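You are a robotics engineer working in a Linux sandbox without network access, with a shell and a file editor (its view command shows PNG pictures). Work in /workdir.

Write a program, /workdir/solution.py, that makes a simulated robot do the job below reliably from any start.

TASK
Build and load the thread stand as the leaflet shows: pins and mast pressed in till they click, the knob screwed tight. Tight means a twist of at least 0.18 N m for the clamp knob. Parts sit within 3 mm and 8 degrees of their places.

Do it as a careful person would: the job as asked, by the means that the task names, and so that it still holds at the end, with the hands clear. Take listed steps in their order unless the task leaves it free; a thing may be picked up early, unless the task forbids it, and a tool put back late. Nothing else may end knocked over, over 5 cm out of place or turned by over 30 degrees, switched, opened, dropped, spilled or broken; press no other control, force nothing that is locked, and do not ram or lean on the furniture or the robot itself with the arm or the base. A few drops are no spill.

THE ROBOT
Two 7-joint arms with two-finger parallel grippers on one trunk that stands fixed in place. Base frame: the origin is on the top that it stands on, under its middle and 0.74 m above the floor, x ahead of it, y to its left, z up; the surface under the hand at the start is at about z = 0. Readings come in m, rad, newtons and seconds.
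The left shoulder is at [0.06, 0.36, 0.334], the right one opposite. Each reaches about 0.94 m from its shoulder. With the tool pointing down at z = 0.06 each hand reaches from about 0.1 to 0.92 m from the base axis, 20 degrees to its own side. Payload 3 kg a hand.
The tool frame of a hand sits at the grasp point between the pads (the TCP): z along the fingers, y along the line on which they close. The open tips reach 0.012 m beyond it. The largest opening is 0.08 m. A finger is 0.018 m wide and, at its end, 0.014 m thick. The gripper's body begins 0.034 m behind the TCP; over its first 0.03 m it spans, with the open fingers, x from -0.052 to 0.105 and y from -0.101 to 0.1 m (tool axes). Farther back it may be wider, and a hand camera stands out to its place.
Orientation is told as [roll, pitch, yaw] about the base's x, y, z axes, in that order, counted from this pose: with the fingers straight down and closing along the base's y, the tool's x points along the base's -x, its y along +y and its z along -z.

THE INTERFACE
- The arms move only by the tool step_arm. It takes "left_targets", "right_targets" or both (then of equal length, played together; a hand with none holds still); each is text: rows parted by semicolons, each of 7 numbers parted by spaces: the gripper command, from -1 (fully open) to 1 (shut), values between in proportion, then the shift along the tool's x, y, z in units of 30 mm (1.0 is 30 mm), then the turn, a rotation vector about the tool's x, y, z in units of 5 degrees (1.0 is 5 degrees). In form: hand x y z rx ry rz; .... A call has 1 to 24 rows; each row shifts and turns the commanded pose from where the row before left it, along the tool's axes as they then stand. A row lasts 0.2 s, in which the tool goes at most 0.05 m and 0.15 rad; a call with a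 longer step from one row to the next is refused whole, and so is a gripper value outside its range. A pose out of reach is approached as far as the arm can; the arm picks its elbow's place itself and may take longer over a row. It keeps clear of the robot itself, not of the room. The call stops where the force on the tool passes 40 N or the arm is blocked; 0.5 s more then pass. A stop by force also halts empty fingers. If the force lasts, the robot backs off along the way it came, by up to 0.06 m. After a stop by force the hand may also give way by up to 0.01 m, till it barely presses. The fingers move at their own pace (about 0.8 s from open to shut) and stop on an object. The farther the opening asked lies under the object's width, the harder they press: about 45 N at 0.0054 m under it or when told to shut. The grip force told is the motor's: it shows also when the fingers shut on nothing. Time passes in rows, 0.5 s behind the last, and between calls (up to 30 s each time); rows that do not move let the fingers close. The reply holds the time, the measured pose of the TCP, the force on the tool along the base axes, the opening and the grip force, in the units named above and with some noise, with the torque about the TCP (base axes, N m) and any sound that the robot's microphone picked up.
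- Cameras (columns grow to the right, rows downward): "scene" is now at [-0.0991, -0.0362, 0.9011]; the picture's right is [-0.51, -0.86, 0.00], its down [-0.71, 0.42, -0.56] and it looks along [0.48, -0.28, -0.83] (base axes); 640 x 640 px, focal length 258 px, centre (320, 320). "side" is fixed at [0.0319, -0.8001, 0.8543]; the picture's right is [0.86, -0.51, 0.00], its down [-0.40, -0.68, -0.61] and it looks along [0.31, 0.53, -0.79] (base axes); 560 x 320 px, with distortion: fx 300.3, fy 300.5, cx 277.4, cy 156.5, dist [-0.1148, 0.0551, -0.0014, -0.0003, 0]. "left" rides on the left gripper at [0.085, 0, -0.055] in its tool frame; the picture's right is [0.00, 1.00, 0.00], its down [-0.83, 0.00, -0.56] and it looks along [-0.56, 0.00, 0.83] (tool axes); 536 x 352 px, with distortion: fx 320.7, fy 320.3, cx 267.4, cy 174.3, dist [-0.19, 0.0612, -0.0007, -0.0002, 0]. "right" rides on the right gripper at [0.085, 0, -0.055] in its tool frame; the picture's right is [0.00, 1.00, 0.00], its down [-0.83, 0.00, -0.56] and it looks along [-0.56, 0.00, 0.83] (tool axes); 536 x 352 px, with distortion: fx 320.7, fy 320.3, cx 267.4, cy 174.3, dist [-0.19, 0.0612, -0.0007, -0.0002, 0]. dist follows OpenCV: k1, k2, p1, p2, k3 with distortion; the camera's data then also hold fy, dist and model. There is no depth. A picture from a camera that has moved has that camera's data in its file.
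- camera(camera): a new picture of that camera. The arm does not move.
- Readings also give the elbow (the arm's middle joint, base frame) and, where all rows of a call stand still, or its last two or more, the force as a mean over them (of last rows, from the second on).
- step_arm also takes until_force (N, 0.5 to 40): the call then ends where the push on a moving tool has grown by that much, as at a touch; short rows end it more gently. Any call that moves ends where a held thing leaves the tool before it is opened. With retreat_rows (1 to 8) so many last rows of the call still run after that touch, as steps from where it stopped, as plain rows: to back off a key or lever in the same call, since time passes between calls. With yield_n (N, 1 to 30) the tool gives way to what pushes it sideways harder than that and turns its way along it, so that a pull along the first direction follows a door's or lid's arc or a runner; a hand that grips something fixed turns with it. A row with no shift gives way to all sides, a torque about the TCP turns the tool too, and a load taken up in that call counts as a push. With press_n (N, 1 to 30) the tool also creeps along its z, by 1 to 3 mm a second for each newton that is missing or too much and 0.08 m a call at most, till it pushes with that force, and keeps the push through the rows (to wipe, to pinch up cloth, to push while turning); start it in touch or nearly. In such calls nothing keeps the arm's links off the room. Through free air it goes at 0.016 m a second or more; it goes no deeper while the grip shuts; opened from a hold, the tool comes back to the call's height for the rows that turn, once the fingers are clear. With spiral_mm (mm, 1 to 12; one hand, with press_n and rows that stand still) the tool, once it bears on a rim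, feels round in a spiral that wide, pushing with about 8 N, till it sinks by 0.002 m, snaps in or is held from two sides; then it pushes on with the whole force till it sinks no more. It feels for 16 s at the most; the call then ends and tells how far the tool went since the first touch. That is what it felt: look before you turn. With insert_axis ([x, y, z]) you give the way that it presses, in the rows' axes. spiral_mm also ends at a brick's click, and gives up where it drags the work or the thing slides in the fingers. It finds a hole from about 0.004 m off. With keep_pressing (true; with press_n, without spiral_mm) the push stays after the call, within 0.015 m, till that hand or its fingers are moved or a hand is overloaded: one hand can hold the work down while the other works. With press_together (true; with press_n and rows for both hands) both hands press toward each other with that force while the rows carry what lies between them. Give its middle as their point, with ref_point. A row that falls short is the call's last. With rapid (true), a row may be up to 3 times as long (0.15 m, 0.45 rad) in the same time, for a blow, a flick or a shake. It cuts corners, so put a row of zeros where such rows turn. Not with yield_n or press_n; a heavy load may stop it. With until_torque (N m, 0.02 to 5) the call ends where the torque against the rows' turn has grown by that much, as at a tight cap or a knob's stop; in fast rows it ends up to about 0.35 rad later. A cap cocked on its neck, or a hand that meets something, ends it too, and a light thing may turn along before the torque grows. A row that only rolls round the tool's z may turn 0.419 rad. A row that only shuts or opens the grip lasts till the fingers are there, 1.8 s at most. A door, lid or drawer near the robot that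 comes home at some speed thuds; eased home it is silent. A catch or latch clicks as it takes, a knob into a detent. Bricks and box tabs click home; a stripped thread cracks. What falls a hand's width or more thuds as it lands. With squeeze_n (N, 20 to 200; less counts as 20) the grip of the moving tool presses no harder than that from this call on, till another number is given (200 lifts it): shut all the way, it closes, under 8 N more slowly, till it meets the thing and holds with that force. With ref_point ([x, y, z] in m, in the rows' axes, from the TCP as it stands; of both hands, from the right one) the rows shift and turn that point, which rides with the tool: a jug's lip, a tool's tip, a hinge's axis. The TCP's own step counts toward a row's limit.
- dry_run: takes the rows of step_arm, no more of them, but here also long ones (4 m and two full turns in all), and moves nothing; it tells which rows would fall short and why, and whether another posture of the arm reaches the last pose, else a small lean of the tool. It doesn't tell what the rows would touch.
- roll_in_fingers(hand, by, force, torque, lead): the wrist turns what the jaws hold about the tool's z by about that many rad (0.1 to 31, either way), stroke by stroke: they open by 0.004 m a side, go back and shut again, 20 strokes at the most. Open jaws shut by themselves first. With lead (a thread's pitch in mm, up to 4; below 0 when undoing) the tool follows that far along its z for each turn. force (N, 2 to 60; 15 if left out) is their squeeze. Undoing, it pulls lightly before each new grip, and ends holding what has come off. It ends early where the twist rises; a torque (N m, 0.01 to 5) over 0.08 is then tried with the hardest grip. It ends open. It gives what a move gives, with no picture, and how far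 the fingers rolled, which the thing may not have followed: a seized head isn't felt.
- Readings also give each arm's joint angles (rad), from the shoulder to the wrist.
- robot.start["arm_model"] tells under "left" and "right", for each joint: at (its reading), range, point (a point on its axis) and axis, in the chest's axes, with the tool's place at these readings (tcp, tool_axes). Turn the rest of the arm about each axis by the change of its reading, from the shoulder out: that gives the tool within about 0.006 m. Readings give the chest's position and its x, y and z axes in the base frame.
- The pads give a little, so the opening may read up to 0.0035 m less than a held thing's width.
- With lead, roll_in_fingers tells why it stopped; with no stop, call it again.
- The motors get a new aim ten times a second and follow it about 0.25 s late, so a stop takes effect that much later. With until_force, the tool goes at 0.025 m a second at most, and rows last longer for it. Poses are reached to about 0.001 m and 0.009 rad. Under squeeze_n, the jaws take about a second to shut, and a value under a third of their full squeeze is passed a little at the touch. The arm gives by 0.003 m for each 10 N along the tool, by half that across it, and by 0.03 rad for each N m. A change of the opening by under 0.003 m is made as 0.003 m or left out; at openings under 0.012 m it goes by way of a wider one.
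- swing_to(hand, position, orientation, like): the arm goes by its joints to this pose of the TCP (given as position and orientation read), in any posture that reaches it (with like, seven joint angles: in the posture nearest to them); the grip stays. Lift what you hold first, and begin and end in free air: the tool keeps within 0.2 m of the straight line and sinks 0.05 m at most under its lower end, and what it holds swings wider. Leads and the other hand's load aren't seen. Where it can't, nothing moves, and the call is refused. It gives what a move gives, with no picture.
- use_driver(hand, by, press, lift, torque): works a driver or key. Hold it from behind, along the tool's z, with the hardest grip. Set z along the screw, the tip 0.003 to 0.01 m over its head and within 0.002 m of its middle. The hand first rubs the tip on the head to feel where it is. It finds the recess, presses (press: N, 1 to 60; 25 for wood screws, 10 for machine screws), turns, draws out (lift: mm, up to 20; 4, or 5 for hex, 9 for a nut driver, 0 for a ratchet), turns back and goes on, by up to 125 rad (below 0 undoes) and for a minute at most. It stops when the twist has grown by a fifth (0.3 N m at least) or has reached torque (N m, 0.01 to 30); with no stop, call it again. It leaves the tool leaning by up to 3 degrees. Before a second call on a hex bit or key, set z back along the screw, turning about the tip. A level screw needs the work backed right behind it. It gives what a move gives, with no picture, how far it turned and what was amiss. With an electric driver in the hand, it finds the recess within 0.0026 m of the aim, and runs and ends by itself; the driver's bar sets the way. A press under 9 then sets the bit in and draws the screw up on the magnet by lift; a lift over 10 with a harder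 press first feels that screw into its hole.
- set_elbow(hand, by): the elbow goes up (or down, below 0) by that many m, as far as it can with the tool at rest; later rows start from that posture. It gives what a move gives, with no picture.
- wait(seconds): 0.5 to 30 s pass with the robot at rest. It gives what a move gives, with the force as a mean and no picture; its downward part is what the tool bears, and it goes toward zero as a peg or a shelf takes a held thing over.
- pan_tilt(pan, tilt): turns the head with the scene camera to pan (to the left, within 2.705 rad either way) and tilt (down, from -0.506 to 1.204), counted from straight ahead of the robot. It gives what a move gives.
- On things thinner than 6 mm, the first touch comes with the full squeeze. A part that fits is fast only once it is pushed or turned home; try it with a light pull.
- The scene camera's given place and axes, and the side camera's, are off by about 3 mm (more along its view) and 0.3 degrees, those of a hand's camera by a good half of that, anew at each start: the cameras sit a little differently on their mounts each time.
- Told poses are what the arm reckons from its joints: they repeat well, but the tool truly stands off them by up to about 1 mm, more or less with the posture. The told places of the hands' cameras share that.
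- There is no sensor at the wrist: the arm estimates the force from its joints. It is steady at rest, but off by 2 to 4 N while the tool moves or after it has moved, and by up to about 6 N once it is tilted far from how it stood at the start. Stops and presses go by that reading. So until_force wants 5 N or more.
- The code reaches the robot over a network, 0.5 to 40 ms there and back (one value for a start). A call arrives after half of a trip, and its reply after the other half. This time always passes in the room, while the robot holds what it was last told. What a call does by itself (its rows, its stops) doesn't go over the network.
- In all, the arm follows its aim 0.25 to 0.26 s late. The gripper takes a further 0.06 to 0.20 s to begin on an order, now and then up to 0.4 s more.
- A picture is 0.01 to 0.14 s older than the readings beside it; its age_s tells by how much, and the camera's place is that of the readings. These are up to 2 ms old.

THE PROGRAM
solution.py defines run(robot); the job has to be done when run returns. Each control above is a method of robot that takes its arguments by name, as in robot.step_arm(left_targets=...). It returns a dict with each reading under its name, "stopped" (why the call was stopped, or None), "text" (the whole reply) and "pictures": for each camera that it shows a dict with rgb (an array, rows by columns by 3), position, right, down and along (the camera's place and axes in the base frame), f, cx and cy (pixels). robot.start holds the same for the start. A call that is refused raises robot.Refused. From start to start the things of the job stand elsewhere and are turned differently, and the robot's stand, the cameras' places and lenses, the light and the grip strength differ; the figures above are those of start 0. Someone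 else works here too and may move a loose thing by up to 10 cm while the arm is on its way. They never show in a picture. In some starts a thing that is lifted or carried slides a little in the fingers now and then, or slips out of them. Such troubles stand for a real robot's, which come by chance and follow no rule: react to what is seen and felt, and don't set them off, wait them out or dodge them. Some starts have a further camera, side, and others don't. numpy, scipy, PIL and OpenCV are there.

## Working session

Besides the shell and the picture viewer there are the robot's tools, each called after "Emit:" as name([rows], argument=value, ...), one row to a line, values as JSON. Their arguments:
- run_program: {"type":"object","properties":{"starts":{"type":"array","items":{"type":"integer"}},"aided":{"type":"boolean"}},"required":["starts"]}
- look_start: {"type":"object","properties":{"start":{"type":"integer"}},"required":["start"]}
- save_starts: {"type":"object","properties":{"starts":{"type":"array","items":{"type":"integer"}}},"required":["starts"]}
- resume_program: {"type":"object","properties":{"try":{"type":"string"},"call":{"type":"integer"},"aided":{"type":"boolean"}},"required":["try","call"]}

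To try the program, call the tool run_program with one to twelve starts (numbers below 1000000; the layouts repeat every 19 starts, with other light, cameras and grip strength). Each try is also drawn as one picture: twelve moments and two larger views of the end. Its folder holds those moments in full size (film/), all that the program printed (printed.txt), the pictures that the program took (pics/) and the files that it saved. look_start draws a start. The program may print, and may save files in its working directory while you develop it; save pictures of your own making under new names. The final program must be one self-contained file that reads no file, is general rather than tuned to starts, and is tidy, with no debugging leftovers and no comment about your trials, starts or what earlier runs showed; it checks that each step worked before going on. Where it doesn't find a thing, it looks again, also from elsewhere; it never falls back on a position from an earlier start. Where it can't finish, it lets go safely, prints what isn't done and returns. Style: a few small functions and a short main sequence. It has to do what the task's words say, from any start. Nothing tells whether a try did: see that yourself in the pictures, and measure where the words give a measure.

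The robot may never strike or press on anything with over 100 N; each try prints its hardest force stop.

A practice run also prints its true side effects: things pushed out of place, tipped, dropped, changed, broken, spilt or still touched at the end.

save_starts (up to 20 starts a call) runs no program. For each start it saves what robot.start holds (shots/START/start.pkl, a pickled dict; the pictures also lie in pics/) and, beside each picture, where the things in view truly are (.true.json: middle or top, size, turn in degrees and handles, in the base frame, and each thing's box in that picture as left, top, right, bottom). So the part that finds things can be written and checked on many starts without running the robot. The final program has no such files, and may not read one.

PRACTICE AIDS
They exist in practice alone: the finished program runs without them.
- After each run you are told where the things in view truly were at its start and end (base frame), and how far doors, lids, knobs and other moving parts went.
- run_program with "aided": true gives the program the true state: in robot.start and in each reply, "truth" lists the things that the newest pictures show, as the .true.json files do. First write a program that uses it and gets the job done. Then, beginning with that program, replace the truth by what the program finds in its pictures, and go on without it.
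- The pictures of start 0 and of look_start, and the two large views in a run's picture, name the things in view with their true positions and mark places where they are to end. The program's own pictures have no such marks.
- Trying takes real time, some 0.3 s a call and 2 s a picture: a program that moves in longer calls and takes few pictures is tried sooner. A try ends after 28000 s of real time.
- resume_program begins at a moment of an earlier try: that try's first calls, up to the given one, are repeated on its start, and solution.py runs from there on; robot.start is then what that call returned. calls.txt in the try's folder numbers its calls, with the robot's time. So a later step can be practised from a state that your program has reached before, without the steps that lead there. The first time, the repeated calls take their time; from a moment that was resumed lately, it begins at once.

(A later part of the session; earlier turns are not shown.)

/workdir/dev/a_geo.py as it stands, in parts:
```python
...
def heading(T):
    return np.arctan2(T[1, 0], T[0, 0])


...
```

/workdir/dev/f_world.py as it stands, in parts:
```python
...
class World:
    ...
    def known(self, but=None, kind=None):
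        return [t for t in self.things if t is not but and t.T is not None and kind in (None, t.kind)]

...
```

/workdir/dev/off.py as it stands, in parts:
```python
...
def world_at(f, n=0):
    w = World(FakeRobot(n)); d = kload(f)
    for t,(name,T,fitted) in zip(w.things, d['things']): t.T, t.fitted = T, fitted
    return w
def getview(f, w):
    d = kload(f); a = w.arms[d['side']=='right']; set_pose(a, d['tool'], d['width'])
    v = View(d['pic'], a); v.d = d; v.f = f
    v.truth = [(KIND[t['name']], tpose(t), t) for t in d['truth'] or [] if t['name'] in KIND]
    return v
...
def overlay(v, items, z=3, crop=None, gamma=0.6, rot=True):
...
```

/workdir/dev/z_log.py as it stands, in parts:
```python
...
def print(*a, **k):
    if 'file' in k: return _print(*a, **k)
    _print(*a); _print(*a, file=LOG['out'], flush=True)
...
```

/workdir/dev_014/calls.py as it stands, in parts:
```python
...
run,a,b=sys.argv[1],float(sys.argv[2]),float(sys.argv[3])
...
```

```bash
cd /workdir; cat dev/b_arm.py dev/f_world.py
```

```text
# ---------------------------------------------------------------- arms

HAND = np.array([  # boxes in the tool frame: x from, x to, y from, y to, z from, z to
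    [-0.023, 0.023, -0.102, 0.102, -0.060, -0.034], [-0.032, 0.032, -0.104, 0.104, -0.160, -0.055],
    [-0.053, -0.03, -0.020, 0.020, -0.085, -0.045], [0.078, 0.116, -0.018, 0.018, -0.088, -0.048],
    [0.030, 0.085, -0.010, 0.010, -0.105, -0.068], [-0.05, 0.05, -0.05, 0.05, -0.300, -0.105]])
CAMERA_AT, CAMERA_ALONG = np.array([0.085, 0, -0.055]), np.array([-0.5628, 0, 0.8266])
WRIST, SLIDE = 0.21, 0.018
CHANCE = np.random.default_rng(0)


def hand_boxes(opening):
    """Middles and half sizes of the hand's boxes, the four of the fingers last."""
    h = opening / 2
    fingers = np.array([[-0.009, 0.009, h, h + 0.014, -0.012, 0.012],
                        [-0.011, 0.011, h + 0.003, h + 0.027, -0.036, -0.012]])
    boxes = np.vstack([HAND, fingers, fingers[:, [0, 1, 3, 2, 4, 5]] * [1, 1, -1, -1, 1, 1]])
    return (boxes[:, 1::2] + boxes[:, ::2]) / 2, (boxes[:, 1::2] - boxes[:, ::2]) / 2


def apart(a, b):
    """Least distance between two sets of balls."""
    return (cdist(a[:, :3], b[:, :3]) - a[:, 3:] - b[:, 3]).min(initial=1)


class Arm:
    def __init__(self, robot, readings, side):
        self.robot, self.readings, self.side = robot, readings, side
        self.sign = 1 if side == 'left' else -1
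        model = robot.start['arm_model'][side]
        self.shoulder = np.add(robot.start['chest position'], model['point'][0])
        self.opening, self.command, self.mount, self.heard = 0.08, self.pose, np.eye(4), ''

    def call(self, control, **arguments):
        reply = getattr(self.robot, control)(**arguments)
        self.readings.update(reply)
        self.heard += reply['text']
        log_call(self, control, arguments, reply)  # DEV
        return reply

    @property
    def pose(self):
        angles = self.readings[self.side + '_orientation']
        return pose(self.readings[self.side + '_position'], Rotation.from_euler('xyz', angles).as_matrix() @ DOWN)

    @property
    def width(self):
        return self.readings[self.side + '_gripper_width']

    def polar(self, T):
        """A pose as the arm feels it: the wrist's bearing and radius, height, twist and tilt."""
        wrist = apply(T, [0, 0, -WRIST]) - self.shoulder
        bearing = np.arctan2(wrist[1], wrist[0])
        _, _, z, w = Rotation.from_matrix(T[:3, :3] @ DOWN).as_quat()
        yaw = 2 * np.arctan2(z, w)
        tilt = Rotation.from_matrix(spin(-yaw) @ T[:3, :3] @ DOWN).as_rotvec()
        twist = wrap(yaw - bearing + self.sign * np.pi / 4)
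        return np.array([bearing, np.hypot(*wrist[:2]), T[2, 3], twist, tilt[0], tilt[1]])

    def from_polar(self, v):
        R = spin(v[3] + v[0] - self.sign * np.pi / 4) @ turn([v[4], v[5], 0]) @ DOWN
        xy = self.shoulder[:2] + v[1] * np.array([np.cos(v[0]), np.sin(v[0])]) + WRIST * R[:2, 2]
        return pose([*xy, v[2]], R)

    def strain(self, T):
        """0 for an easy pose, 1 or more for one at the limits of the arm."""
        _, radius, _, twist, tx, ty = self.polar(T)
        wrist = apply(T, [0, 0, -WRIST]) - self.shoulder
        folded = np.hypot(radius - 0.088, max(0, wrist[2] - 0.04))
        return max(0, (0.245 - folded) / 0.07, (0.27 - radius) / 0.065, (np.linalg.norm(wrist) - 0.68) / 0.11,
                   (abs(twist) - 1.9) / 0.85, (np.hypot(tx, ty) - 0.65) / 0.4)

    def forearm(self, T):
        """Balls round the wrist and forearm, the elbow being up."""
        wrist, z = apply(T, [0, 0, -WRIST]), T[:3, 2]
        side = unit(np.cross(UP, wrist - self.shoulder))
        wrist = wrist - 0.088 * unit(np.cross(z, side))
        span = min(np.linalg.norm(wrist - self.shoulder), 0.71)
        along, out = (span ** 2 - 0.0476) / (2 * span), unit(wrist - self.shoulder)
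        elbow = self.shoulder + along * out + np.sqrt(max(0.1067 - along ** 2, 0)) * np.cross(out, side)
        return np.vstack([beads(wrist + s * side, elbow + s * side, 0.06, 0.06) for s in (-0.04, 0.04)])

    def clearance(self, T, opening, balls, load=None):
        """Least distance from the arm at T, and from the balls of its load, to the table and the room's balls."""
        middle, half = hand_boxes(opening)
        near = balls[np.linalg.norm(balls[:, :3] - apply(T, [0, 0, -0.1]), axis=1) < 0.3]
        tall = balls[(balls[:, 2] > 0.07) & (np.linalg.norm(balls[:, :2] - self.shoulder[:2], axis=1) > 0.01)]
        local = (near[:, :3] - T[:3, 3]) @ T[:3, :3]
        hand = np.linalg.norm(np.maximum(np.abs(local[:, None] - middle) - half, 0), axis=2) - near[:, 3:]
        lowest = (apply(T, middle)[:, 2] - half @ np.abs(T[2, :3]))[:len(HAND)].min() - 0.005
        return min(hand.min(initial=1), lowest, apart(self.forearm(T), tall), 1 if load is None else apart(moved(T, load), balls))

    def sweep(self, corners, pitch):
        """Poses from the first corner through the others, round the shoulder, the wrist twisting the way that it can."""
        for A, B in zip(corners, corners[1:]):
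            a, b = self.polar(A), self.polar(B)
            n = int(max(gap(A, B)[0], np.abs(b - a)[3:].max() / 4) / pitch) + 1
            yield from map(self.from_polar, np.linspace(a, b, n + 1)[1:])

    def winding(self, A, B):
        """Corners between A and B, drawn at random: up, out and higher, over, in and down."""
        z = CHANCE.uniform(0.15, 0.46)
        top, brink = (raised(T, CHANCE.uniform(0, max(0, z - T[2, 3]))) for T in (A, B))
        bends = [v * [1, 1, 0, 1, *[CHANCE.random()] * 2] + [CHANCE.normal(0, 0.15), CHANCE.uniform(-0.06, 0.14), z, 0, 0, 0]
                 for v in map(self.polar, (A, B))]
        return [top, *map(self.from_polar, bends), brink]

    def ways(self, A, B, balls, opening, load=None):
        """Corners of ways from A to B that are free even if the load should slide down: the lowest plain one, then others."""
        def clear(corners, margin):
            return all(self.strain(T) < limit and self.clearance(T, opening, balls, load) > margin for T in self.sweep(corners, 0.03))

        def free(way):
            return (clear(way[-1:] * 2, 0.018) and clear(way[:1] + way, 0.018)
                    and clear([A, way[0]], start) and clear([way[-1], B], end))

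        load = None if load is None else np.vstack([load, load - [*SLIDE * A[2, :3], 0]])
        start, end = (min(0.006, self.clearance(T, opening, balls, load) - 0.003) for T in (A, B))
        limit = max(1, self.strain(A), self.strain(B)) + 0.05
        plain = ([raised(T, z - T[2, 3]) for T in (A, B)] for z in np.arange(max(A[2, 3], B[2, 3]), 0.48, 0.02))
        yield from islice(filter(free, plain), 1)
        yield from filter(free, (self.winding(A, B) for _ in range(300)))

    def rows(self, way, step, angle):
        """The rows that lead through the poses, each with the pose at its end."""
        grip, A = np.clip(1 - self.opening / 0.04, -1, 1), self.command
        for B in way:
            shift, vector = B[:3, 3] - A[:3, 3], Rotation.from_matrix(A[:3, :3].T @ B[:3, :3]).as_rotvec()
            n = int(max(np.linalg.norm(shift) / step, np.linalg.norm(vector) / angle)) + 1
            for _ in range(n):
                row = ' '.join('%.5f' % v for v in (grip, *shift @ A[:3, :3] / n / 0.03, *np.degrees(vector) / n / 5))
                A = pose(A[:3, 3] + shift / n, A[:3, :3] @ turn(vector / n))
                yield row, A

    def reaches(self, corners):
        """Whether the robot's own dry run finds the way through the corners in reach and clear of itself."""
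        ways = (list(self.sweep([self.command] + corners, 0.06 * 1.3 ** k)) for k in range(20))
        rows = self.rows(next(way for way in ways if len(way) <= 24), 2.0, 3.2)
        try:
            reply = self.robot.dry_run(**{self.side + '_targets': ';'.join(row for row, _ in rows)})
        except self.robot.Refused:
            note('refused')  # DEV
            return False
        note('dry', self.side, reply['text'][:150]) if 'short' in reply['text'] else 0  # DEV
        return 'short' not in reply['text']

    def follow(self, way, step=0.045, **options):
        """Moves through the poses, till it is stopped or falls short; returns the last reply."""
        rows = list(self.rows(way, step, 0.14))
        for i in range(0, len(rows), 24):
            texts, poses = zip(*rows[i:i + 24])
            reply = self.call('step_arm', **{self.side + '_targets': ';'.join(texts)}, **options)
            if reply['stopped'] or not close(self.pose, poses[-1], 0.015, 0.08):
                break
        self.command = poses[-1]
        if 'measured one' in reply['text'] or not close(self.pose, self.command, 1, 0.03):
            self.command = self.pose
        elif reply['stopped'] or 'press_n' in options or not close(self.pose, self.command, 0.005):
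            self.command = pose(self.pose[:3, 3], self.command[:3, :3])
        if 'left the tool' in (reply['stopped'] or ''):
            raise Retry('it slipped out of the fingers')
        return reply

    def move(self, way, step=0.045):
        reply = self.follow(way, step)
        if reply['stopped'] or not close(self.pose, way[-1], 0.015, 0.08):
            raise Retry('the %s arm did not get there (%s)' % (self.side, reply['stopped'] or 'out of reach'))

    def descend(self, T, heights, force=6, tip=(0, 0, 0)):
        """Comes down through these heights over T till it bears on something, each step taking out the last one's error
        at the point `tip` of the tool's frame."""
        for goal in (raised(T, height) for height in heights):
            if self.follow([goal], 0.005, until_force=force)['stopped']:
                break
            error = apply(self.pose, tip) - apply(goal, tip)
            steps_log(error)  # DEV
            self.command = pose(goal[:3, 3] + error, goal[:3, :3])
        self.command = pose(self.pose[:3, 3], self.command[:3, :3])

    def grip(self, opening, **options):
        self.opening = opening
        return self.follow([self.command], **options)

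    def press(self, force, **options):
        return self.follow([self.command] * 5, press_n=force, insert_axis=list(-self.command[2, :3]), **options)


# ---------------------------------------------------------------- keeping track of the things

NAMES = ['base', 'tray', 'tray', 'leaflet', 'rack', 'red cone', 'blue cone', 'cream cone'] + ['holder'] * 3 + \
        ['guide', 'mast', 'knob'] + ['pin'] * 3
Finding = namedtuple('Finding', 'least pitch yaws slack', defaults=[(0, 0, 0, 0)])
FINDING = {  # least share of edges that counts as seen; pitch and yaws of the search; slack in height, tilts and yaw
    'base': Finding(0.3, 0.006, range(0, 360, 4), (0, 0, 0, 0.1)), 'rack': Finding(0.28, 0, (), (0, 0, 0, 0.1)),
    'tray': Finding(0.38, 0.006, range(0, 180, 4), (0, 0, 0, 0.1)),
    'leaflet': Finding(0.4, 0.006, range(-45, 46, 3), (0, 0, 0, 0.1)),
    'guide': Finding(0.55, 0.005, range(0, 360, 4), (0.01, 0.15, 0.15, 0.1)),
    'mast': Finding(0.26, 0.003, range(0, 180, 20), (0, 0.015, 0.015, 0.01)),
    'pin': Finding(0.24, 0.002, (0,), (0, 0.01, 0.01, 0)), 'knob': Finding(0.3, 0.003, (0,)),
    'cone': Finding(0.3, 0.003, (0,)), 'holder': Finding(0.25, 0.003, (0,))}
MOUNT_SLACK = np.array([0.001, 0.001, 0.002, 0.003, 0.003, 0.003])
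LOOKOUTS = [(0.37, 0.33), (0.29, 0.16), (0.39, -0.01), (0.29, -0.15), (0.39, -0.3), (0.33, -0.49)]
AREA = (0.1, 0.7, -0.8, 0.55)


def grid(x0, x1, y0, y1, pitch):
    xy = np.mgrid[x0:x1 + 1e-6:pitch, y0:y1 + 1e-6:pitch].reshape(2, -1).T
    return np.c_[xy, np.zeros(len(xy))]


class Thing:
    def __init__(self, name):
        self.name, self.kind = name, name.split()[-1]
        self.shape = SHAPES[self.kind]
        self.T, self.fitted, self.fast, self.not_at, self.failed = None, False, False, [], []

    @property
    def balls(self):
        return moved(self.T, BALLS[self.kind])


class World:
    def __init__(self, robot):
        readings = dict(robot.start)
        self.arms = [Arm(robot, readings, side) for side in ('left', 'right')]
        self.things = [Thing(name) for name in NAMES]
        self.base, self.first_views = self.things[0], []

    def known(self, but=None, kind=None):
        return [t for t in self.things if t is not but and t.T is not None and kind in (None, t.kind)]

    def balls(self, arm, but=None):
        """All that the arm has to keep clear of: the things, both arms' columns, the other's upper arm and the head's pole."""
        robot = [beads([*a.shoulder[:2], 0.03], a.shoulder, (0.085, 0.065), 0.03) for a in self.arms]
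        robot += [beads(a.shoulder, a.shoulder + [-0.05, 0, 0.32], (0.105, 0.07), 0.04) for a in self.arms if a is not arm]
        return np.vstack([t.balls for t in self.known(but)] + robot + [beads((-0.03, 0, 0), (-0.03, 0, 0.8), 0.03, 0.04)])

    def ground(self, places):
        """The places, each brought to the height of the tray, the base or the table under it."""
        z = np.zeros(len(places))
        for kind, half, top in (('tray', (0.137, 0.092), 0.004), ('base', (0.134, 0.066), 0.012)):
            for thing in self.known(kind=kind):
                z[(np.abs(apply(inv(thing.T), places)[:, :2]) < half).all(1)] = top
        return np.c_[places[:, :2], z]

    def route(self, arm, before, after, opening, held=None, load=None):
        """Joins two lists of corners by a free way, so that the whole passes the dry run; None if there is none."""
        ways = arm.ways((before or [arm.command])[-1], after[0], self.balls(arm, held), opening, load)
        return next(filter(arm.reaches, (before + way + after for way in islice(ways, 6))), None)

    def travel(self, arm, T, held=None, load=None):
        corners = self.route(arm, [], [T], max(arm.opening, arm.width), held, load)
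        if corners is None:
            raise Retry('the %s arm finds no free way' % arm.side)
        arm.move(list(arm.sweep([arm.command] + corners, 0.06)))

    def park(self, but=None):
        for arm in self.arms:
            rest = arm.from_polar([arm.sign * 1.3, 0.48, 0.36, arm.sign * np.pi / 4, 0, 0])
            if arm is not but and not close(arm.pose, rest, 0.03):
                self.travel(arm, rest)

    def go(self, arm, T, held=None, load=None):
        self.park(but=arm)
        self.travel(arm, T, held, load)

    def look(self, arm):
        view = View(arm.call('camera', camera=arm.side)['pictures'][arm.side], arm)
        keep(self, view)  # DEV
        return view

    def look_from(self, stops):
        """Pictures from those of the (arm, pose) pairs that can be reached."""
        views = []
        for arm, T in stops:
            with suppress(Retry):
                arm.opening = 0.08
                self.go(arm, T)
                views.append(self.look(arm))
        note('views', len(views))  # DEV
        return views

    def lookout(self, point, height):
        """The arm and pose that bring a camera most easily straight above the point."""
        stops = [(arm, pose(np.r_[point[:2], height] - aim(yaw, 0.6) @ CAMERA_AT, aim(yaw, 0.6)))
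                 for arm in self.arms for yaw in (0, -0.8, 0.8)]
        return min(stops, key=lambda s: s[0].strain(s[1]) + gap(s[1], pose(R=aim(0, 0.6)))[1] / 3
                   + 0.5 * (s[0].sign * (point[1] + 0.1) < 0))

    def match(self, thing, views, T, rise=0.0, reach=0.012):
        """The pose at T or within reach of it that fits the views best, and how sure it is. `rise` is slack in height."""
        finding, big = FINDING[thing.kind], thing.shape.radius > 0.08 and thing.kind != 'mast'
        others = [(t.shape, t.T) for t in self.known(thing)]

        def settle(start, shift, reaches):
            slack = np.r_[shift, shift, np.multiply(finding.slack, not thing.fast) + [rise, 0, 0, 0]]
            T, share, _ = fit(thing.shape, views, start, slack, others, reaches)
            colour = colour_match(thing, views, T[:3, :3], T[None, :3, 3])[0] if thing.kind in PARTS else 1
            return T, share * min(1, 2 * colour) * (T[2, :3] @ start[2, :3] > 0.97)

        places = T[:3, 3] + grid(-reach, reach, -reach, reach, 0.001)
        shifted = pose(places[edge_match(thing.shape, views, T[:3, :3], places, big).argmax()], T[:3, :3])
        there = settle(T, 0.001, (4, 3, 2, 1.5, 1, 1))
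        near = settle(shifted, 0.003, (5, 4, 3, 3, 2, 2, 1.5, 1, 1) if big else (2, 1.5, 1.5, 1, 1))
        return near if near[1] > 1.1 * there[1] else there

    def accept(self, thing, matches):
        """Takes the surest of the matches as the thing's pose, if it is sure enough."""
        T, sureness = max(matches, key=lambda m: m[1], default=(None, 0))
        report(self, thing, T, sureness, matches)  # DEV
        if sureness < FINDING[thing.kind].least:
            return False
        if thing is self.base:
            for part in self.things:
                part.T = T @ inv(thing.T) @ part.T if part.fitted else part.T
        thing.T = T
        return True

    def refit(self, thing, views, **options):
        return self.accept(thing, [self.match(thing, views, thing.T, **options)])

    def usual_places(self, thing):
        """Where the thing was seen last, and the holders that are made for it."""
        places = [] if thing.T is None else [thing.T]
        if thing.kind == 'rack':
            places = [tray.T @ pose(R=spin(yaw)) for tray in self.known(kind='tray') for yaw in (0, np.pi)]
        for rack in self.known(kind='rack'):
            places += {'pin': [rack.T @ pose([*at, 0.004]) for at in SLEEVES],
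                       'mast': [rack.T @ pose([*SOCKET, 0.004], spin(np.pi / 2))]}.get(thing.kind, [])
        return places

    def search(self, thing, views, area):
        """Matches anywhere in the area; edges that were there at the first look don't count for a lost part."""
        finding, places = FINDING[thing.kind], grid(*area, FINDING[thing.kind].pitch)
        if thing.kind in PARTS:
            places = self.ground(places) + 0.004 * UP * (thing.kind == 'guide')
            for leaflet in self.known(kind='leaflet'):
                places = places[(np.abs(apply(inv(leaflet.T), places)[:, :2] - [0.11, 0]) > [0.11, 0.21]).any(1)]
        found = candidates(thing, views, [spin(np.radians(yaw)) for yaw in finding.yaws], places, 8)
        matches = [self.match(thing, views, T, reach=0.003) for T in found]
        if thing.kind in ('pin', 'mast'):
            matches = [(T, sure - max(0, edge_match(thing.shape, self.first_views, T[:3, :3], T[None, :3, 3], False)[0]))
                       for T, sure in matches]
        return matches

    def locate(self, thing, views, hints=()):
        """Finds the thing at one of its usual or hinted places, else anywhere."""
        def vacant(T):
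            spots = [t.T for t in self.known(thing, thing.kind)] + thing.not_at
            return all(gap(T, spot)[0] > (0.1 if thing.kind == 'tray' else 0.012) for spot in spots)

        def roomy(T):
            loose = [t.balls for t in self.known(thing) if t.kind in (*PARTS, 'leaflet')]
            return all(apart(moved(T, BALLS[thing.kind]), balls) > -0.005 for balls in loose)

        matches = [self.match(thing, views, T, reach=0.005) for T in self.usual_places(thing) + list(hints) if vacant(T)]
        if self.accept(thing, matches):
            return True
        matches = self.search(thing, views, AREA) if FINDING[thing.kind].pitch else []
        return self.accept(thing, [m for m in matches if vacant(m[0]) and roomy(m[0])])

    def calibrate(self, views):
        """Learns how each camera sits on its hand by looking at the base from four sides."""
        for arm in self.arms[::-1]:
            bearing, radius, height = arm.polar(pose(self.base.T[:3, 3] + 0.28 * UP, DOWN))[:3]
            own = [view for view in views if view.arm is arm] + self.look_from(
                (arm, arm.from_polar([bearing, np.clip(radius, 0.36, 0.62), height, twist * arm.sign, 0, 0]))
                for twist in (-2.1, -0.7, 0.7, 2.1))
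            fits = [fit(self.base.shape, own, self.base.T @ pose(R=spin(yaw)), [0.01, 0.01, 0, 0, 0, 0.1],
                        reaches=(6, 6, 4, 3, 2, 1.5, 1, 1), mount_slack=MOUNT_SLACK) for yaw in (0, np.pi)]
            T, share, mount = max(fits, key=lambda f: f[1])
            note('mount', arm.side, [round(f[1], 2) for f in fits], mount[:3, 3])  # DEV
            if share < FINDING['base'].least:
                raise Retry('the %s camera could not be calibrated on the base' % arm.side)
            self.base.T, arm.mount = T, arm.mount @ mount

    def survey(self, shift=0.0, lost=None, near=(), hints=()):
        """Looks over the work area, and closely at the points `near`, and finds all that is not yet on the stand."""
        views = self.look_from([self.lookout(point, 0.36) for point in near]
                               + [self.lookout(np.add(point, shift), 0.43) for point in LOOKOUTS])
        if not self.locate(self.base, views):
            raise Retry('the base is not in sight')
        if not self.first_views:
            self.calibrate(views)
            self.refit(self.base, views)
        for thing in sorted(self.things[1:], key=lambda t: t is lost):
            if not thing.fitted and not self.locate(thing, views, hints if thing is lost else ()) and thing.kind in PARTS:
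                thing.T = None
        self.first_views = self.first_views or views
```

```bash
cd /workdir; cat dev/d_plan.py dev/g_task.py dev/z_log.py dev/off.py
```

```text
# ---------------------------------------------------------------- choosing grasps

Part = namedtuple('Part', 'grasp width opening squeeze entry inside release seat')
PARTS = {  # heights: of the grasp on the part; of its foot where it meets the stand, is surely in, is let go, and ends
    'pin': Part(0.076, 0.010, 0.032, 200, 0.024, 0.020, 0.012, 0.012),
    'holder': Part(0.022, 0.029, 0.046, 200, 0.104, 0.086, 0.056, 0.024),
    'cone': Part(0.074, 0.044, 0.072, 20, 0.104, 0.052, 0.029, 0.029),
    'mast': Part(0.192, 0.013, 0.040, 200, 0.038, 0.033, 0.012, 0.012),
    'guide': Part(0.0, 0.022, 0.040, 200, 0.234, 0.218, 0.212, 0.212),
    'knob': Part(0.016, 0.029, 0.050, 200, 0.234, 0.2324, 0.230, 0.224)}
ROUND = np.arange(24) * np.pi / 12
ABOVE, LIFT, HOVER, DETOUR = 0.06, 0.05, 0.035, 3
Grasp = namedtuple('Grasp', 'cost arm thing family pick put where final')


@lru_cache
def grasp_families(kind):
    """(cost, fit for the stand, tool poses in the part's frame); the poses of one family hold the part alike."""
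    at = PARTS[kind].grasp * UP
    if kind == 'guide':
        return [(abs(lean - 0.4) + 15 * abs(x - 0.022) + 150 * high, abs(x) < 0.045,
                 [pose([x * np.cos(yaw), 0, high + 0.012 * np.cos(lean) + 0.009 * abs(np.sin(lean))], aim(yaw, lean))])
                for yaw in (0, np.pi) for lean in (-0.4, 0, 0.3, 0.55, 0.8) for x in (-0.06, -0.022, 0.022, 0.04, 0.06)
                for high in (0.0015, 0.005)]
    if kind == 'mast':
        return [(abs(lean) + side / 3, True, [pose(at, aim(side + yaw, lean)) for yaw in (0, np.pi)])
                for side in (np.pi / 2, 0) for lean in (0, 0.3, -0.3, 0.6)]
    return [(abs(lean) + 0.3 * (lean < 0), kind != 'knob' or lean == 0,
             [pose(at + 0.003 * UP * (kind == 'knob' and lean != 0), aim(yaw, lean)) for yaw in ROUND])
            for lean in (0, 0.2, 0.4, 0.6, 0.75, -0.2, -0.4, -0.6)]


def stance_cost(arm, T, rise, opening, balls):
    """The cost of coming straight down to T from `rise` above; infinite if the arm can't or would touch something."""
    strain = max(arm.strain(T), arm.strain(raised(T, rise)))
    room = min(arm.clearance(raised(T, z), opening, balls) for z in (0, 0.02, 0.045, rise)) if strain < 1 else 0
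    return strain ** 2 + max(0, 0.016 - room) * 120 + 0.03 * abs(arm.polar(T)[3]) if room > 0.001 else np.inf


def stances(world, thing, T, on_stand=False):
    """For each arm and family of grasps, the costs of its poses when the thing is at T."""
    part, costs = PARTS[thing.kind], {}
    rise = max(ABOVE, on_stand * (part.entry - part.release + HOVER))
    for arm in world.arms:
        balls = world.balls(arm, thing)
        balls = balls[(np.linalg.norm(balls[:, :2] - T[:2, 3], axis=1) > 0.008) | (balls[:, 2] < 0.02)]
        if on_stand and thing.kind == 'knob':
            balls = balls[np.abs(balls[:, 2] - T[2, 3]) > 0.03]
        for i, (_, fits, family) in enumerate(grasp_families(thing.kind)):
            if fits or not on_stand:
                costs[arm, i] = np.array([stance_cost(arm, T @ G, rise, part.opening, balls) for G in family])
    return costs


def grasps(thing, picks, puts, where, final):
    """The grasps that serve at both ends of a move."""
    options = []
    for (arm, i), costs in puts.items():
        cost, _, family = grasp_families(thing.kind)[i]
        options += [Grasp(cost + picks[arm, i][a] + costs[b], arm, thing, i, family[a], family[b], where, final)
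                    for a in np.argsort(picks[arm, i])[:6] for b in np.argsort(costs)[:6]]
    return [g for g in options if np.isfinite(g.cost)]


def burden(grasp):
    """The cost of a grasp, raised by its likeness to those that have failed with this thing."""
    return grasp.cost + sum(0.1 + 0.15 * (failed.family == grasp.family) + 0.2 * (failed.pick is grasp.pick)
                            + 0.2 * (failed.put is grasp.put) for failed in grasp.thing.failed if failed.arm is grasp.arm)


def free_spots(world, thing):
    """A few level places between the trays' outer edges where the thing can be set down, the roomiest first."""
    ys = [tray.T[1, 3] for tray in world.known(kind='tray')] + [world.base.T[1, 3]]
    balls, spots = world.balls(None, thing), []
    for place in world.ground(grid(0.24, 0.4, min(ys) - 0.06, max(ys) + 0.06, 0.02)):
        for yaw in np.arange(8) * np.pi / 4 if thing.kind in ('guide', 'mast') else (0,):
            T = pose(place, spin(yaw))
            room = apart(moved(T, BALLS[thing.kind]), balls)
            if room > 0.012 and place[2] < 0.01:
                spots.append((min(room, 0.06) - 0.1 * abs(place[1]), T))
    best = []
    for _, T in sorted(spots, key=lambda s: -s[0]):
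        if len(best) < 8 and all(gap(T, other)[0] > 0.07 or gap(T, other)[1] > 0.5 for other in best):
            best.append(T)
    return best


def detours(world, thing, picks, puts, target):
    """Moves to free spots from which the thing can go on to the target, with both legs counted in their cost."""
    for spot in free_spots(world, thing):
        there = stances(world, thing, spot)
        onward = min(map(burden, grasps(thing, there, puts, target, True)), default=np.inf)
        for grasp in grasps(thing, picks, there, spot, False) if np.isfinite(onward) else ():
            yield grasp._replace(cost=DETOUR + grasp.cost + onward)


def choose(world, things, target):
    """The easiest feasible move of one of these like things to the target, or to a free spot on the way there."""
    puts = stances(world, things[0], target, True)
    picks = [stances(world, thing, thing.T) for thing in things]
    options, widened = [g for thing, at in zip(things, picks) for g in grasps(thing, at, puts, target, True)], False
    for _ in range(30):
        if not widened and min(map(burden, options), default=np.inf) > DETOUR:
            options, widened = options + list(detours(world, things[0], picks[0], puts, target)), True
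        options.sort(key=burden)
        if options and feasible(world, options[0]):
            plan_log(options[0])  # DEV
            return options[0]
        for grasp in options[:1]:
            grasp.thing.failed.append(options.pop(0))
    raise Retry('there is no way to carry it')


def hover(grasp):
    """Where the hand stops over the place; a guide is held aside there, so that the camera sees the mast past it."""
    part = PARTS[grasp.thing.kind]
    T = raised(grasp.where @ grasp.put, HOVER + (part.entry - part.release if grasp.final else 0.02))
    if grasp.final and grasp.thing.kind == 'guide':
        T[:2, 3] = grasp.where[:2, 3] - 0.03 * unit(T[:2, 0]) - 0.035 * grasp.where[:2, 1]
    return T


def feasible(world, grasp):
    """Whether there are free ways to the thing and on with it, all within the arm's reach."""
    arm, thing = grasp.arm, grasp.thing
    part, pick, put = PARTS[thing.kind], thing.T @ grasp.pick, grasp.where @ grasp.put
    world.park(but=arm)
    there = world.route(arm, [], [raised(pick, ABOVE), pick, raised(pick, LIFT)], part.opening)
    return there and world.route(arm, there, [hover(grasp), put, raised(put, ABOVE)], part.width,
                                 thing, moved(inv(grasp.pick), BALLS[thing.kind]))


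# ---------------------------------------------------------------- the job

STEPS = ([('pin', at) for at in BOSSES] + [('holder', at) for at in BOSSES]
         + list(zip(('red cone', 'cream cone', 'blue cone'), BOSSES))
         + [(name, (0, MAST_Y)) for name in ('mast', 'guide', 'knob')])
CLICKING = ('pin', 'mast')
SWINGING = {  # parts that may swing between the pads: slack of their pose in the hand, and how far off edges are sought
    'guide': ([0.003, 0.0005, 0.003, 0.01, 0.08, 0.01], (12, 8, 5, 3, 2, 1.5, 1, 1)),
    'mast': ([0.0005, 0.0005, 0, 0.01, 0.02, 0], (3, 3, 2, 2, 1.5, 1, 1))}
TIGHT = 0.3


def mate_of(world, kind):
    """The thing whose place tells most exactly where a part of this kind has to go."""
    return world.known(kind={'guide': 'mast', 'knob': 'guide'}.get(kind, 'base'))[0]


def seat_of(world, kind, at):
    T, mate = world.base.T @ pose([*at, PARTS[kind].seat]), mate_of(world, kind)
    if mate is not world.base:
        T[:2, 3] = mate.T[:2, 3]
    return T


def is_seated(thing, seat):
    if thing.kind in CLICKING + ('knob',):
        return thing.fast and close(thing.T, seat, 0.006)
    offset = thing.T[:3, 3] - seat[:3, 3]
    return np.hypot(*offset[:2]) < 0.004 and abs(offset[2]) < 0.006 and (thing.kind != 'guide' or gap(thing.T, seat)[1] < 0.12)


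def click_in(arm):
    for force in (15, 20, 25, 30):
        arm.press(force)
        if 'snap' in arm.heard:
            arm.press(15)
            return True
    return False


def screw_tight(arm):
    for _ in range(7):
        reply = arm.call('roll_in_fingers', hand=arm.side, by=12, lead=1.0, torque=TIGHT)
        arm.command = arm.pose
        note('roll', arm.pose[2, 3], reply['stopped'])  # DEV
        if 'torque asked' in reply['text']:
            return True
    return False


class Carry:
    """One move of a part, from where it stands to the stand or to a free spot."""

    def __init__(self, world, grasp):
        self.world, self.grasp, self.arm, self.thing = world, grasp, grasp.arm, grasp.thing
        self.kind, self.part = self.thing.kind, PARTS[self.thing.kind]
        self.origin, self.held, self.turned = self.thing.T, inv(grasp.pick), grasp.put @ inv(grasp.pick)

    def seen(self, thing, **options):
        return self.world.refit(thing, [self.world.look(self.arm)], **options)

    def go(self, T):
        self.world.go(self.arm, T, self.thing, moved(self.held, BALLS[self.kind]))

    def pick_up(self):
        """Takes a closer look at the part, grips and lifts it, and notes how it lies in the hand."""
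        arm, thing, pick = self.arm, self.thing, self.grasp.pick
        arm.opening = self.part.opening
        self.world.go(arm, raised(thing.T @ pick, ABOVE))
        if not self.seen(thing, reach=0.006) or not close(thing.T, self.origin, 0.006):
            raise Retry('it is no longer where it was')
        self.origin, at = thing.T, thing.T @ pick
        if self.kind in CLICKING:
            at[:3, :3] = spin(heading(thing.T)) @ pick[:3, :3]
        arm.descend(at, (0.035, 0.02, 0.008, 0), force=10)
        if arm.pose[2, 3] > at[2, 3] + 0.003:
            raise Retry('the fingers met something on their way to it')
        arm.grip(0, squeeze_n=self.part.squeeze)
        if abs(arm.width - self.part.width) > 0.005:
            thing.not_at += [thing.T] * (arm.width < 0.002)
            arm.grip(self.part.opening)
            raise Retry('the fingers missed it')
        off = inv(arm.pose) @ thing.T @ pick
        self.held, thing.fast = pose(off[:3, 3] * [1, 0, 1], turn([0, off[0, 2], 0])) @ inv(pick), False
        arm.move([raised(arm.command, LIFT)], 0.012)

    def sight(self):
        """With the part over its place, measures what is to take it. Returns how the part lies in the hand."""
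        world, thing, view = self.world, self.thing, self.world.look(self.arm)
        thing.T = self.arm.pose @ self.held
        if self.kind in SWINGING:
            slack, reaches = SWINGING[self.kind]
            thing.T = fit(thing.shape, [view], thing.T, slack, reaches=reaches, about=self.arm.pose)[0]
            note('in hand', 1000 * (inv(self.arm.pose) @ thing.T - self.held)[:3, 3])  # DEV
        if not any(world.refit(mate, [view], reach=0.006) for mate in (mate_of(world, self.kind), world.base)):
            raise Retry('the stand is no longer where it was')
        return inv(self.arm.pose) @ thing.T

    def lower(self, where, held, spiral=4):
        """Lowers the part into an opening, feeling for it if stopped at the rim. Tells whether it went in."""
        arm, part, put = self.arm, self.part, where @ inv(held)
        depth, inside = part.entry - part.release, put[2, 3] + part.inside - part.release
        arm.heard = ''
        arm.descend(put, [depth + height for height in (0.022, 0.014, 0.007, 0.002)] + [-0.004], tip=held[:3, 3])
        for _ in range(2):
            note('down', 1000 * (arm.pose @ held - where)[:3, 3])  # DEV
            if arm.pose[2, 3] < inside or 'snap' in arm.heard:
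                return True
            if self.kind == 'mast' or 'sank' not in arm.press(8, spiral_mm=spiral)['text']:
                return False
            arm.descend(arm.command, [min(0, put[2, 3] - 0.004 - arm.command[2, 3])])
        return arm.pose[2, 3] < inside or depth < 0.02

    def insert(self, seat):
        """Fits the part to the stand; after a miss it looks afresh, and later aims a little aside."""
        arm, part = self.arm, self.part
        for attempt in range(8):
            held = self.sight()
            aside = pose(0.0012 * (attempt > 1) * spin(2.4 * attempt)[:, 0] + (part.release - part.seat) * UP)
            if self.lower(aside @ seat() @ self.turned, held, 3 + attempt):
                if self.kind not in CLICKING or click_in(arm):
                    return
            elif self.kind == 'mast':
                hanging = arm.pose @ self.held
                self.held = inv(arm.pose) @ raised(hanging, part.entry - hanging[2, 3])
            top = hover(self.grasp)
            arm.move([raised(arm.command, max(0, top[2, 3] - arm.command[2, 3])), top], 0.012)
        raise Retry('it does not go in')

    def put_down(self, seat):
        """Takes the part to its place, lets go and sees that it is there."""
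        arm, thing, where = self.arm, self.thing, self.grasp.where
        self.go(hover(self.grasp))
        if self.grasp.final:
            self.insert(seat)
            where, thing.fast = seat(), screw_tight(arm) if self.kind == 'knob' else self.kind in CLICKING
        else:
            arm.descend(where @ self.turned @ inv(self.held), (0.02, -0.004))
        thing.T = where @ self.turned
        arm.grip(self.part.opening)
        arm.move([raised(arm.command, ABOVE)], 0.02)
        if not self.seen(thing, rise=0.003 * (self.grasp.final and not thing.fast), reach=0.002):
            raise Retry('it is not where it was put')
        if self.grasp.final and not is_seated(thing, seat()):
            raise Retry('it does not sit right')

    def give_up(self):
        """Puts back what the hand still holds, or failing that sets it down where it is, and lifts the hand clear."""
        arm = self.arm
        self.thing.failed.append(self.grasp)
        if arm.opening == 0 and arm.width > 0.004:
            with suppress(Retry):
                self.go(raised(self.origin @ self.grasp.pick, LIFT))
                self.thing.T = self.origin
                if self.kind in CLICKING:
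                    self.lower(self.origin, self.held)
            with suppress(Retry):
                arm.descend(arm.command, [-arm.command[2, 3]])
        with suppress(Retry):
            arm.grip(self.part.opening)
            arm.follow([raised(arm.command, np.clip(0.2 - arm.command[2, 3], 0.03, 0.12))], 0.02, until_force=15)


def fit_part(world, name, at):
    """One step of the leaflet, tried until the part is seen to sit in its place."""
    seat, part = partial(seat_of, world, name.split()[-1], at), PARTS[name.split()[-1]]
    for attempt in range(12):
        spare, carry = [t for t in world.known() if t.name == name and not t.fitted], None
        spare = [t for t in spare if np.linalg.norm((t.T - seat())[:2, 3]) < 0.03][:1] or spare
        try:
            if not spare:
                raise Retry('none is in sight')
            if is_seated(spare[0], seat()):
                spare[0].fitted = True
                return True
            carry = Carry(world, choose(world, spare, raised(seat(), part.release - part.seat)))
            carry.pick_up()
            carry.put_down(seat)
        except Retry as trouble:
            print('%s: %s' % (name, trouble))
            note('RETRY')  # DEV
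            recover(world, carry, seat, attempt)
    return False


def recover(world, carry, seat, attempt):
    """Frees the hand and looks again, most closely where the part was last in the hand."""
    lost = {}
    if carry:
        near = [carry.arm.pose[:2, 3] + 0.05 * spin(a + attempt)[:2, 0] for a in (0, 2.1, 4.2)]
        lost = dict(lost=carry.thing, near=near, hints=[carry.origin, seat()])
        carry.give_up()
    with suppress(Retry):
        world.survey(0.02 * (-1) ** attempt, **lost)


def look_round(world):
    """Surveys the table, from other points each time, until all things are found."""
    for arm in world.arms:
        arm.follow([raised(arm.command, max(0, 0.36 - arm.command[2, 3]))])
    for shift in (0, 0.03, -0.03):
        with suppress(Retry):
            world.survey(shift)
            if len(world.known()) == len(world.things):
                break
    return bool(world.first_views)


def run(robot):
    world = World(robot)
    start_log(world)  # DEV
    steps = list(STEPS)
    if look_round(world):
        while steps and fit_part(world, *steps[0]):
            steps.pop(0)
    for arm in world.arms:
        with suppress(Retry):
            world.park(but=arm)
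    print('Not done: ' + ', '.join(name for name, _ in steps) if steps else 'The thread stand is built and loaded.')
    end_log(world)  # DEV


import pickle, json, time as _time
LOG = {'n': 0, 'calls': open('calls_full.txt', 'w'), 'out': open('log.txt', 'w'), 't0': _time.time(), 'last': {}, 'truth': {}}
_print = print
def print(*a, **k):
    if 'file' in k: return _print(*a, **k)
    _print(*a); _print(*a, file=LOG['out'], flush=True)
def note(*a):
    _print('[%4.0f]' % LOG['last'].get('time', 0), *[np.round(x, 4).tolist() if isinstance(x, (np.ndarray, float, tuple)) else x for x in a], file=LOG['out'], flush=True)
def log_call(arm, control, arguments, reply):
    LOG['last'].update(reply)
    s = arm.side
    extra = [l for l in reply['text'].split('\n') if not l.startswith(('left', 'right', 'chest', 'head', 'time', 'taken'))]
    opts = {k: v for k, v in arguments.items() if 'targets' not in k}
    _print(reply.get('time'), control, s, opts, reply.get(s + '_position'), reply.get(s + '_orientation'), reply.get(s + '_force'), reply.get(s + '_gripper_width'), reply.get(s + '_gripper_force'), reply.get(s + '_joint angles'), reply.get(s + '_elbow'), extra, file=LOG['calls'], flush=True)
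    if any('heard' in l or 'held' in l or 'blocked' in l for l in extra): note(control, [l[:110] for l in extra])
    for name in {t['name'] for t in reply.get('truth') or []}:
        LOG['truth'][name] = [t for t in reply['truth'] if t['name'] == name] + LOG['truth'].get(name, [])[:3]
def keep(world, view):
    LOG['n'] += 1
    pic = dict(view.picture); pic['rgb'] = cv2.imencode('.png', pic['rgb'])[1]
    pickle.dump(dict(pic=pic, truth=LOG['last'].get('truth'), time=LOG['last'].get('time'), tool=view.arm.pose, width=view.arm.width, side=view.arm.side, mount=view.arm.mount,
                     things=[(t.name, t.T, t.fitted) for t in world.things]), open('k%03d.pkl' % LOG['n'], 'wb'))
_KEY = {'base': 'base', 'tray': 'tray', 'rack': 'pin tray', 'leaflet': 'leaflet', 'holder': 'holder', 'guide': 'thread guide', 'mast': 'mast', 'knob': 'knob', 'pin': 'spool pin',
        'red cone': 'red', 'blue cone': 'blue', 'cream cone': 'cream'}
_MID = {'base': (0, 0, .019), 'tray': (0, 0, .006), 'rack': (0, 0, .013), 'leaflet': (.0965, 0, .133), 'holder': (0, 0, .015), 'guide': (0, -.03, .006), 'mast': (0, 0, .111), 'knob': (0, 0, .009), 'pin': (0, 0, .046), 'cone': (0, 0, .048)}
def report(world, thing, T, sure, matches):
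    if T is None: return note('  see', thing.name, 'nothing') if matches else None
    c = apply(T, _MID[thing.kind]); tr = [np.array(t['centre']) for n, ts in LOG['truth'].items() if _KEY[thing.name] in n for t in ts]
    err = (1e3 * (c - min(tr, key=lambda p: np.linalg.norm(p - c)))).round(1).tolist() if tr else ''
    rest = sorted((m[1] for m in matches if gap(m[0], T)[0] > 0.01 or gap(m[0], T)[1] > 0.5), reverse=True)[:1]
    note('  see k%03d' % LOG['n'], thing.name, '%.2f' % sure + ('' if sure >= FINDING[thing.kind][0] else ' NO'), ['%.2f' % r for r in rest] or '', T[:3, 3], 'yaw %.1f tilt %.1f' % (np.degrees(heading(T)), np.degrees(np.arccos(min(1, T[2, 2])))), 'err', err)
def start_log(world): LOG['last'].update(world.arms[0].readings)
def end_log(world): print('fitted %d real %.0f pics %d' % (sum(t.fitted for t in world.things), _time.time() - LOG['t0'], LOG['n']))
STEP_ERR = []
def steps_log(error): STEP_ERR.append((1000 * error).round(1).tolist())
def plan_log(g): note('==', g.thing.name, g.arm.side, 'cost', g.cost, 'fails', len(g.thing.failed), 'direct' if g.final else 'VIA %s' % g.where[:3, 3], g.arm.polar(g.thing.T @ g.pick).round(2), g.arm.polar(g.where @ g.put).round(2))
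_note = note
def note(*a):
    if a[0] == 'down' and STEP_ERR: a = a + ('steps', str(STEP_ERR[-4:]).replace(' ', '')); STEP_ERR.clear()
    _note(*a)
"""offline harness: loads the dev modules, rebuilds a World from a run's pkl"""
import sys, glob, pickle, time, os
import numpy as np, cv2
sys.path.insert(0,'/workdir/dev')
for m in open('/workdir/dev/build.sh').read().split():
    if m.endswith('.py') and 'z_log' not in m and 'solution' not in m: exec(open('/workdir/dev/'+os.path.basename(m)).read())
from kv import kload
from mont import mont
def note(*a): pass
def log_call(*a): pass
def keep(*a): pass
def report(*a): pass
def steps_log(*a): pass
def plan_log(*a): pass
class FakeRobot:
    class Refused(Exception): pass
    def __init__(s, n=0): s.start = pickle.load(open('/workdir/shots/%d/start.pkl' % n, 'rb'))
def set_pose(arm, T, width=0.08):
    arm.readings[arm.side+'_position'] = T[:3,3].copy(); arm.readings[arm.side+'_orientation'] = Rotation.from_matrix(T[:3,:3]@DOWN).as_euler('xyz')
    arm.readings[arm.side+'_gripper_width'] = width; arm.command = arm.pose
def world_at(f, n=0):
    w = World(FakeRobot(n)); d = kload(f)
    for t,(name,T,fitted) in zip(w.things, d['things']): t.T, t.fitted = T, fitted
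    return w
def getview(f, w):
    d = kload(f); a = w.arms[d['side']=='right']; set_pose(a, d['tool'], d['width'])
    v = View(d['pic'], a); v.d = d; v.f = f
    v.truth = [(KIND[t['name']], tpose(t), t) for t in d['truth'] or [] if t['name'] in KIND]
    return v
KIND = {'thread stand base': 'base', 'cone holder': 'holder', 'thread guide': 'guide', 'spool pin': 'pin', 'guide mast': 'mast', 'clamp knob': 'knob',
         'red thread cone': 'red cone', 'blue thread cone': 'blue cone', 'cream thread cone': 'cream cone', 'pin tray': 'rack', 'cone tray': 'tray', 'thread stand leaflet': 'leaflet'}
def tpose(t):
    k = KIND[t['name']].split()[-1]; c, a = np.array(t['centre']), np.radians(t['yaw'])
    if k == 'guide': return pose(c - 0.006 * UP + spin(a) @ [0, 0.030, 0], spin(a))
    if k in ('tray','rack'): return pose([c[0], c[1], 0], spin(wrap(2*(a + np.pi / 2))/2))
    if k == 'leaflet': return pose([c[0] - 0.0965, c[1], 0], spin(a + np.pi / 2))
    return pose(c - {'base':.019,'pin':.046,'holder':.015,'cone':.048,'mast':.111,'knob':.009}[k] * UP, spin(a))
def overlay(v, items, z=3, crop=None, gamma=0.6, rot=True):
    im = (255*(v.picture['rgb'][:,:,::-1]/255.)**gamma).astype(np.uint8)
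    im = cv2.resize(im, None, fx=z, fy=z, interpolation=cv2.INTER_CUBIC)
    allp=[]
    for shape, T, *c in items:
        p, n, l = v.edges(shape, T)
        if not len(p): continue
        uv = v.project(apply(inv(v.pose) @ T, p)); ok = sample(v.free, uv[None])[0] > .99
        for q in (uv[ok] + .5) * z - .5:
            im[int(round(q[1])), int(round(q[0]))] = c[0] if c else (0,0,255); allp.append(q)
            if z<=2: im[int(round(q[1]))+1, int(round(q[0]))] = c[0] if c else (0,0,255)
    if crop and allp:
        allp=np.array(allp); c=((allp.min(0)+allp.max(0))/2).astype(int); w,h=crop
        x0=int(np.clip(c[0]-w//2,0,im.shape[1]-w)); y0=int(np.clip(c[1]-h//2,0,im.shape[0]-h)); im=im[y0:y0+h,x0:x0+w]
    return cv2.rotate(im, cv2.ROTATE_180) if rot else im
```

```bash
cd /workdir; ls runs/016_start137 | head -20; cat dev/kv.py dev/calls.py dev/t_sur.py; cat > dev/t13.py <<'E'
exec(open('/workdir/dev/off.py').read())
R='/workdir/runs/016_start137/'
w=world_at(R+'k020.pkl')
ims=[]
for k in range(15,21):
    v=getview(R+'k%03d.pkl'%k,w)
    ims.append(overlay(v,[(t.shape,t.T) for t in w.known() if t.kind in('tray','leaflet','base')],z=1))
im=np.vstack([np.hstack(ims[:3]),np.hstack(ims[3:])]); cv2.imwrite('/workdir/v/a.png',im)
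print([(n,T[:3,3].round(3),round(np.degrees(heading(T)))) for n,T,t in v.truth])
E
python dev/t13.py
```

```text
calls.txt
calls_full.txt
film
film.png
k001.pkl
k002.pkl
k003.pkl
k004.pkl
k005.pkl
k006.pkl
k007.pkl
k008.pkl
k009.pkl
k010.pkl
k011.pkl
k012.pkl
k013.pkl
k014.pkl
k015.pkl
k016.pkl
import sys, pickle, cv2, numpy as np, glob
sys.path.insert(0,'/workdir/dev')
from mont import mont
def kload(f):
    d = pickle.load(open(f,'rb')); d['pic']['rgb'] = cv2.imdecode(d['pic']['rgb'], 1); return d
if __name__=='__main__':
    out, cols, scale = sys.argv[1], int(sys.argv[2]), float(sys.argv[3])
    ims=[]
    for f in sys.argv[4:]:
        im = kload(f)['pic']['rgb'][:,:,::-1].copy()
        im = cv2.rotate(im, cv2.ROTATE_180)
        cv2.putText(im, f.split('/')[-2][-8:]+' '+f.split('/')[-1][:-4], (3,12), 0, 0.4, (0,0,255), 1)
        ims.append(im)
    mont(ims, cols, out, scale)
import sys,re
run,a,b=sys.argv[1],float(sys.argv[2]),float(sys.argv[3])
for l in open(run+'/calls_full.txt'):
    if l.startswith('None') or not a<=float(l.split()[0])<=b: continue
    m=re.match(r"(\S+) (\S+) (\S+) (\{.*?\}) (\[.*?\]) (\[.*?\]) (\[.*?\]) (\S+) (\S+) (\[.*?\]) (\[.*?\]) (.*)",re.sub(r"'insert_axis': \[.*?\],? ?",'',l))
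    t,c,s,o,p,r,f,w,g,j,e,x=m.groups()
    print(t,c[:4],s[0],o.replace("'",''),p,r,f,w,g,j if len(sys.argv)>4 else '',x[:130] if x!='[]' else '')
exec(open('/workdir/dev/off.py').read())
_MID = {'base': (0, 0, .019), 'tray': (0, 0, .006), 'rack': (0, 0, .013), 'leaflet': (.0965, 0, .133), 'holder': (0, 0, .015), 'guide': (0, -.03, .006), 'mast': (0, 0, .111), 'knob': (0, 0, .009), 'pin': (0, 0, .046), 'cone': (0, 0, .048)}
def err(thing, T, truth):
    c = apply(T, _MID[thing.kind]); tr=[np.array(t['centre']) for k,_,t in truth if k==thing.name or k=='rack' and thing.name=='tray']
    return (1e3*(c-min(tr,key=lambda p:np.linalg.norm(p-c)))).round(1).tolist() if tr else None
def survey(run, show=True):
    global report
    w = World(FakeRobot()); fs = sorted(glob.glob(run+'/k*.pkl'))[:14]
    vs = [getview(f,w) for f in fs]; truth=[t for v in vs for t in v.truth]; it=iter(vs); out=[]
    w.look=lambda arm: next(it); w.go=lambda *a: None
    def report(world, thing, T, sure, matches):
        if T is None: return
        rest = sorted((m[1] for m in matches if gap(m[0], T)[0] > 0.01 or gap(m[0], T)[1] > 0.5), reverse=True)[:1]
        e=err(thing,T,truth)
        out.append('%s %.2f%s%s %s'%(thing.name[:6],sure,'' if sure>=FINDING[thing.kind].least else ' NO','/%.2f'%rest[0] if rest else '', e and ','.join('%g'%x for x in e[:2 if thing.kind!='guide' else 3])))
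    t=time.time(); w.survey()
    if show: print(run[-8:], '%.0fs'%(time.time()-t), ' | '.join(out), [(a.mount[:3,3]*1e3).round(1).tolist() for a in w.arms])
    return w
if __name__=='__main__':
    for run in sys.argv[1:]: survey(run)
[('base', array([ 0.327, -0.268,  0.   ]), -12), ('holder', array([ 0.235, -0.014,  0.004]), -90), ('red cone', array([0.325, 0.074, 0.004]), -90), ('holder', array([ 0.325, -0.014,  0.004]), -90), ('cream cone', array([0.415, 0.074, 0.004]), -90), ('holder', array([ 0.415, -0.014,  0.004]), -90), ('blue cone', array([0.235, 0.074, 0.004]), -90), ('guide', array([ 0.206, -0.531,  0.012]), -16), ('pin', array([ 0.242, -0.463,  0.004]), -87), ('pin', array([ 0.302, -0.46 ,  0.004]), -87), ('pin', array([ 0.362, -0.456,  0.004]), -87), ('mast', array([ 0.431, -0.453,  0.004]), -87), ('knob', array([ 0.446, -0.542,  0.004]), -87), ('rack', array([ 0.339, -0.503,  0.   ]), 3), ('leaflet', array([ 0.498, -0.235,  0.   ]), 0)]
```

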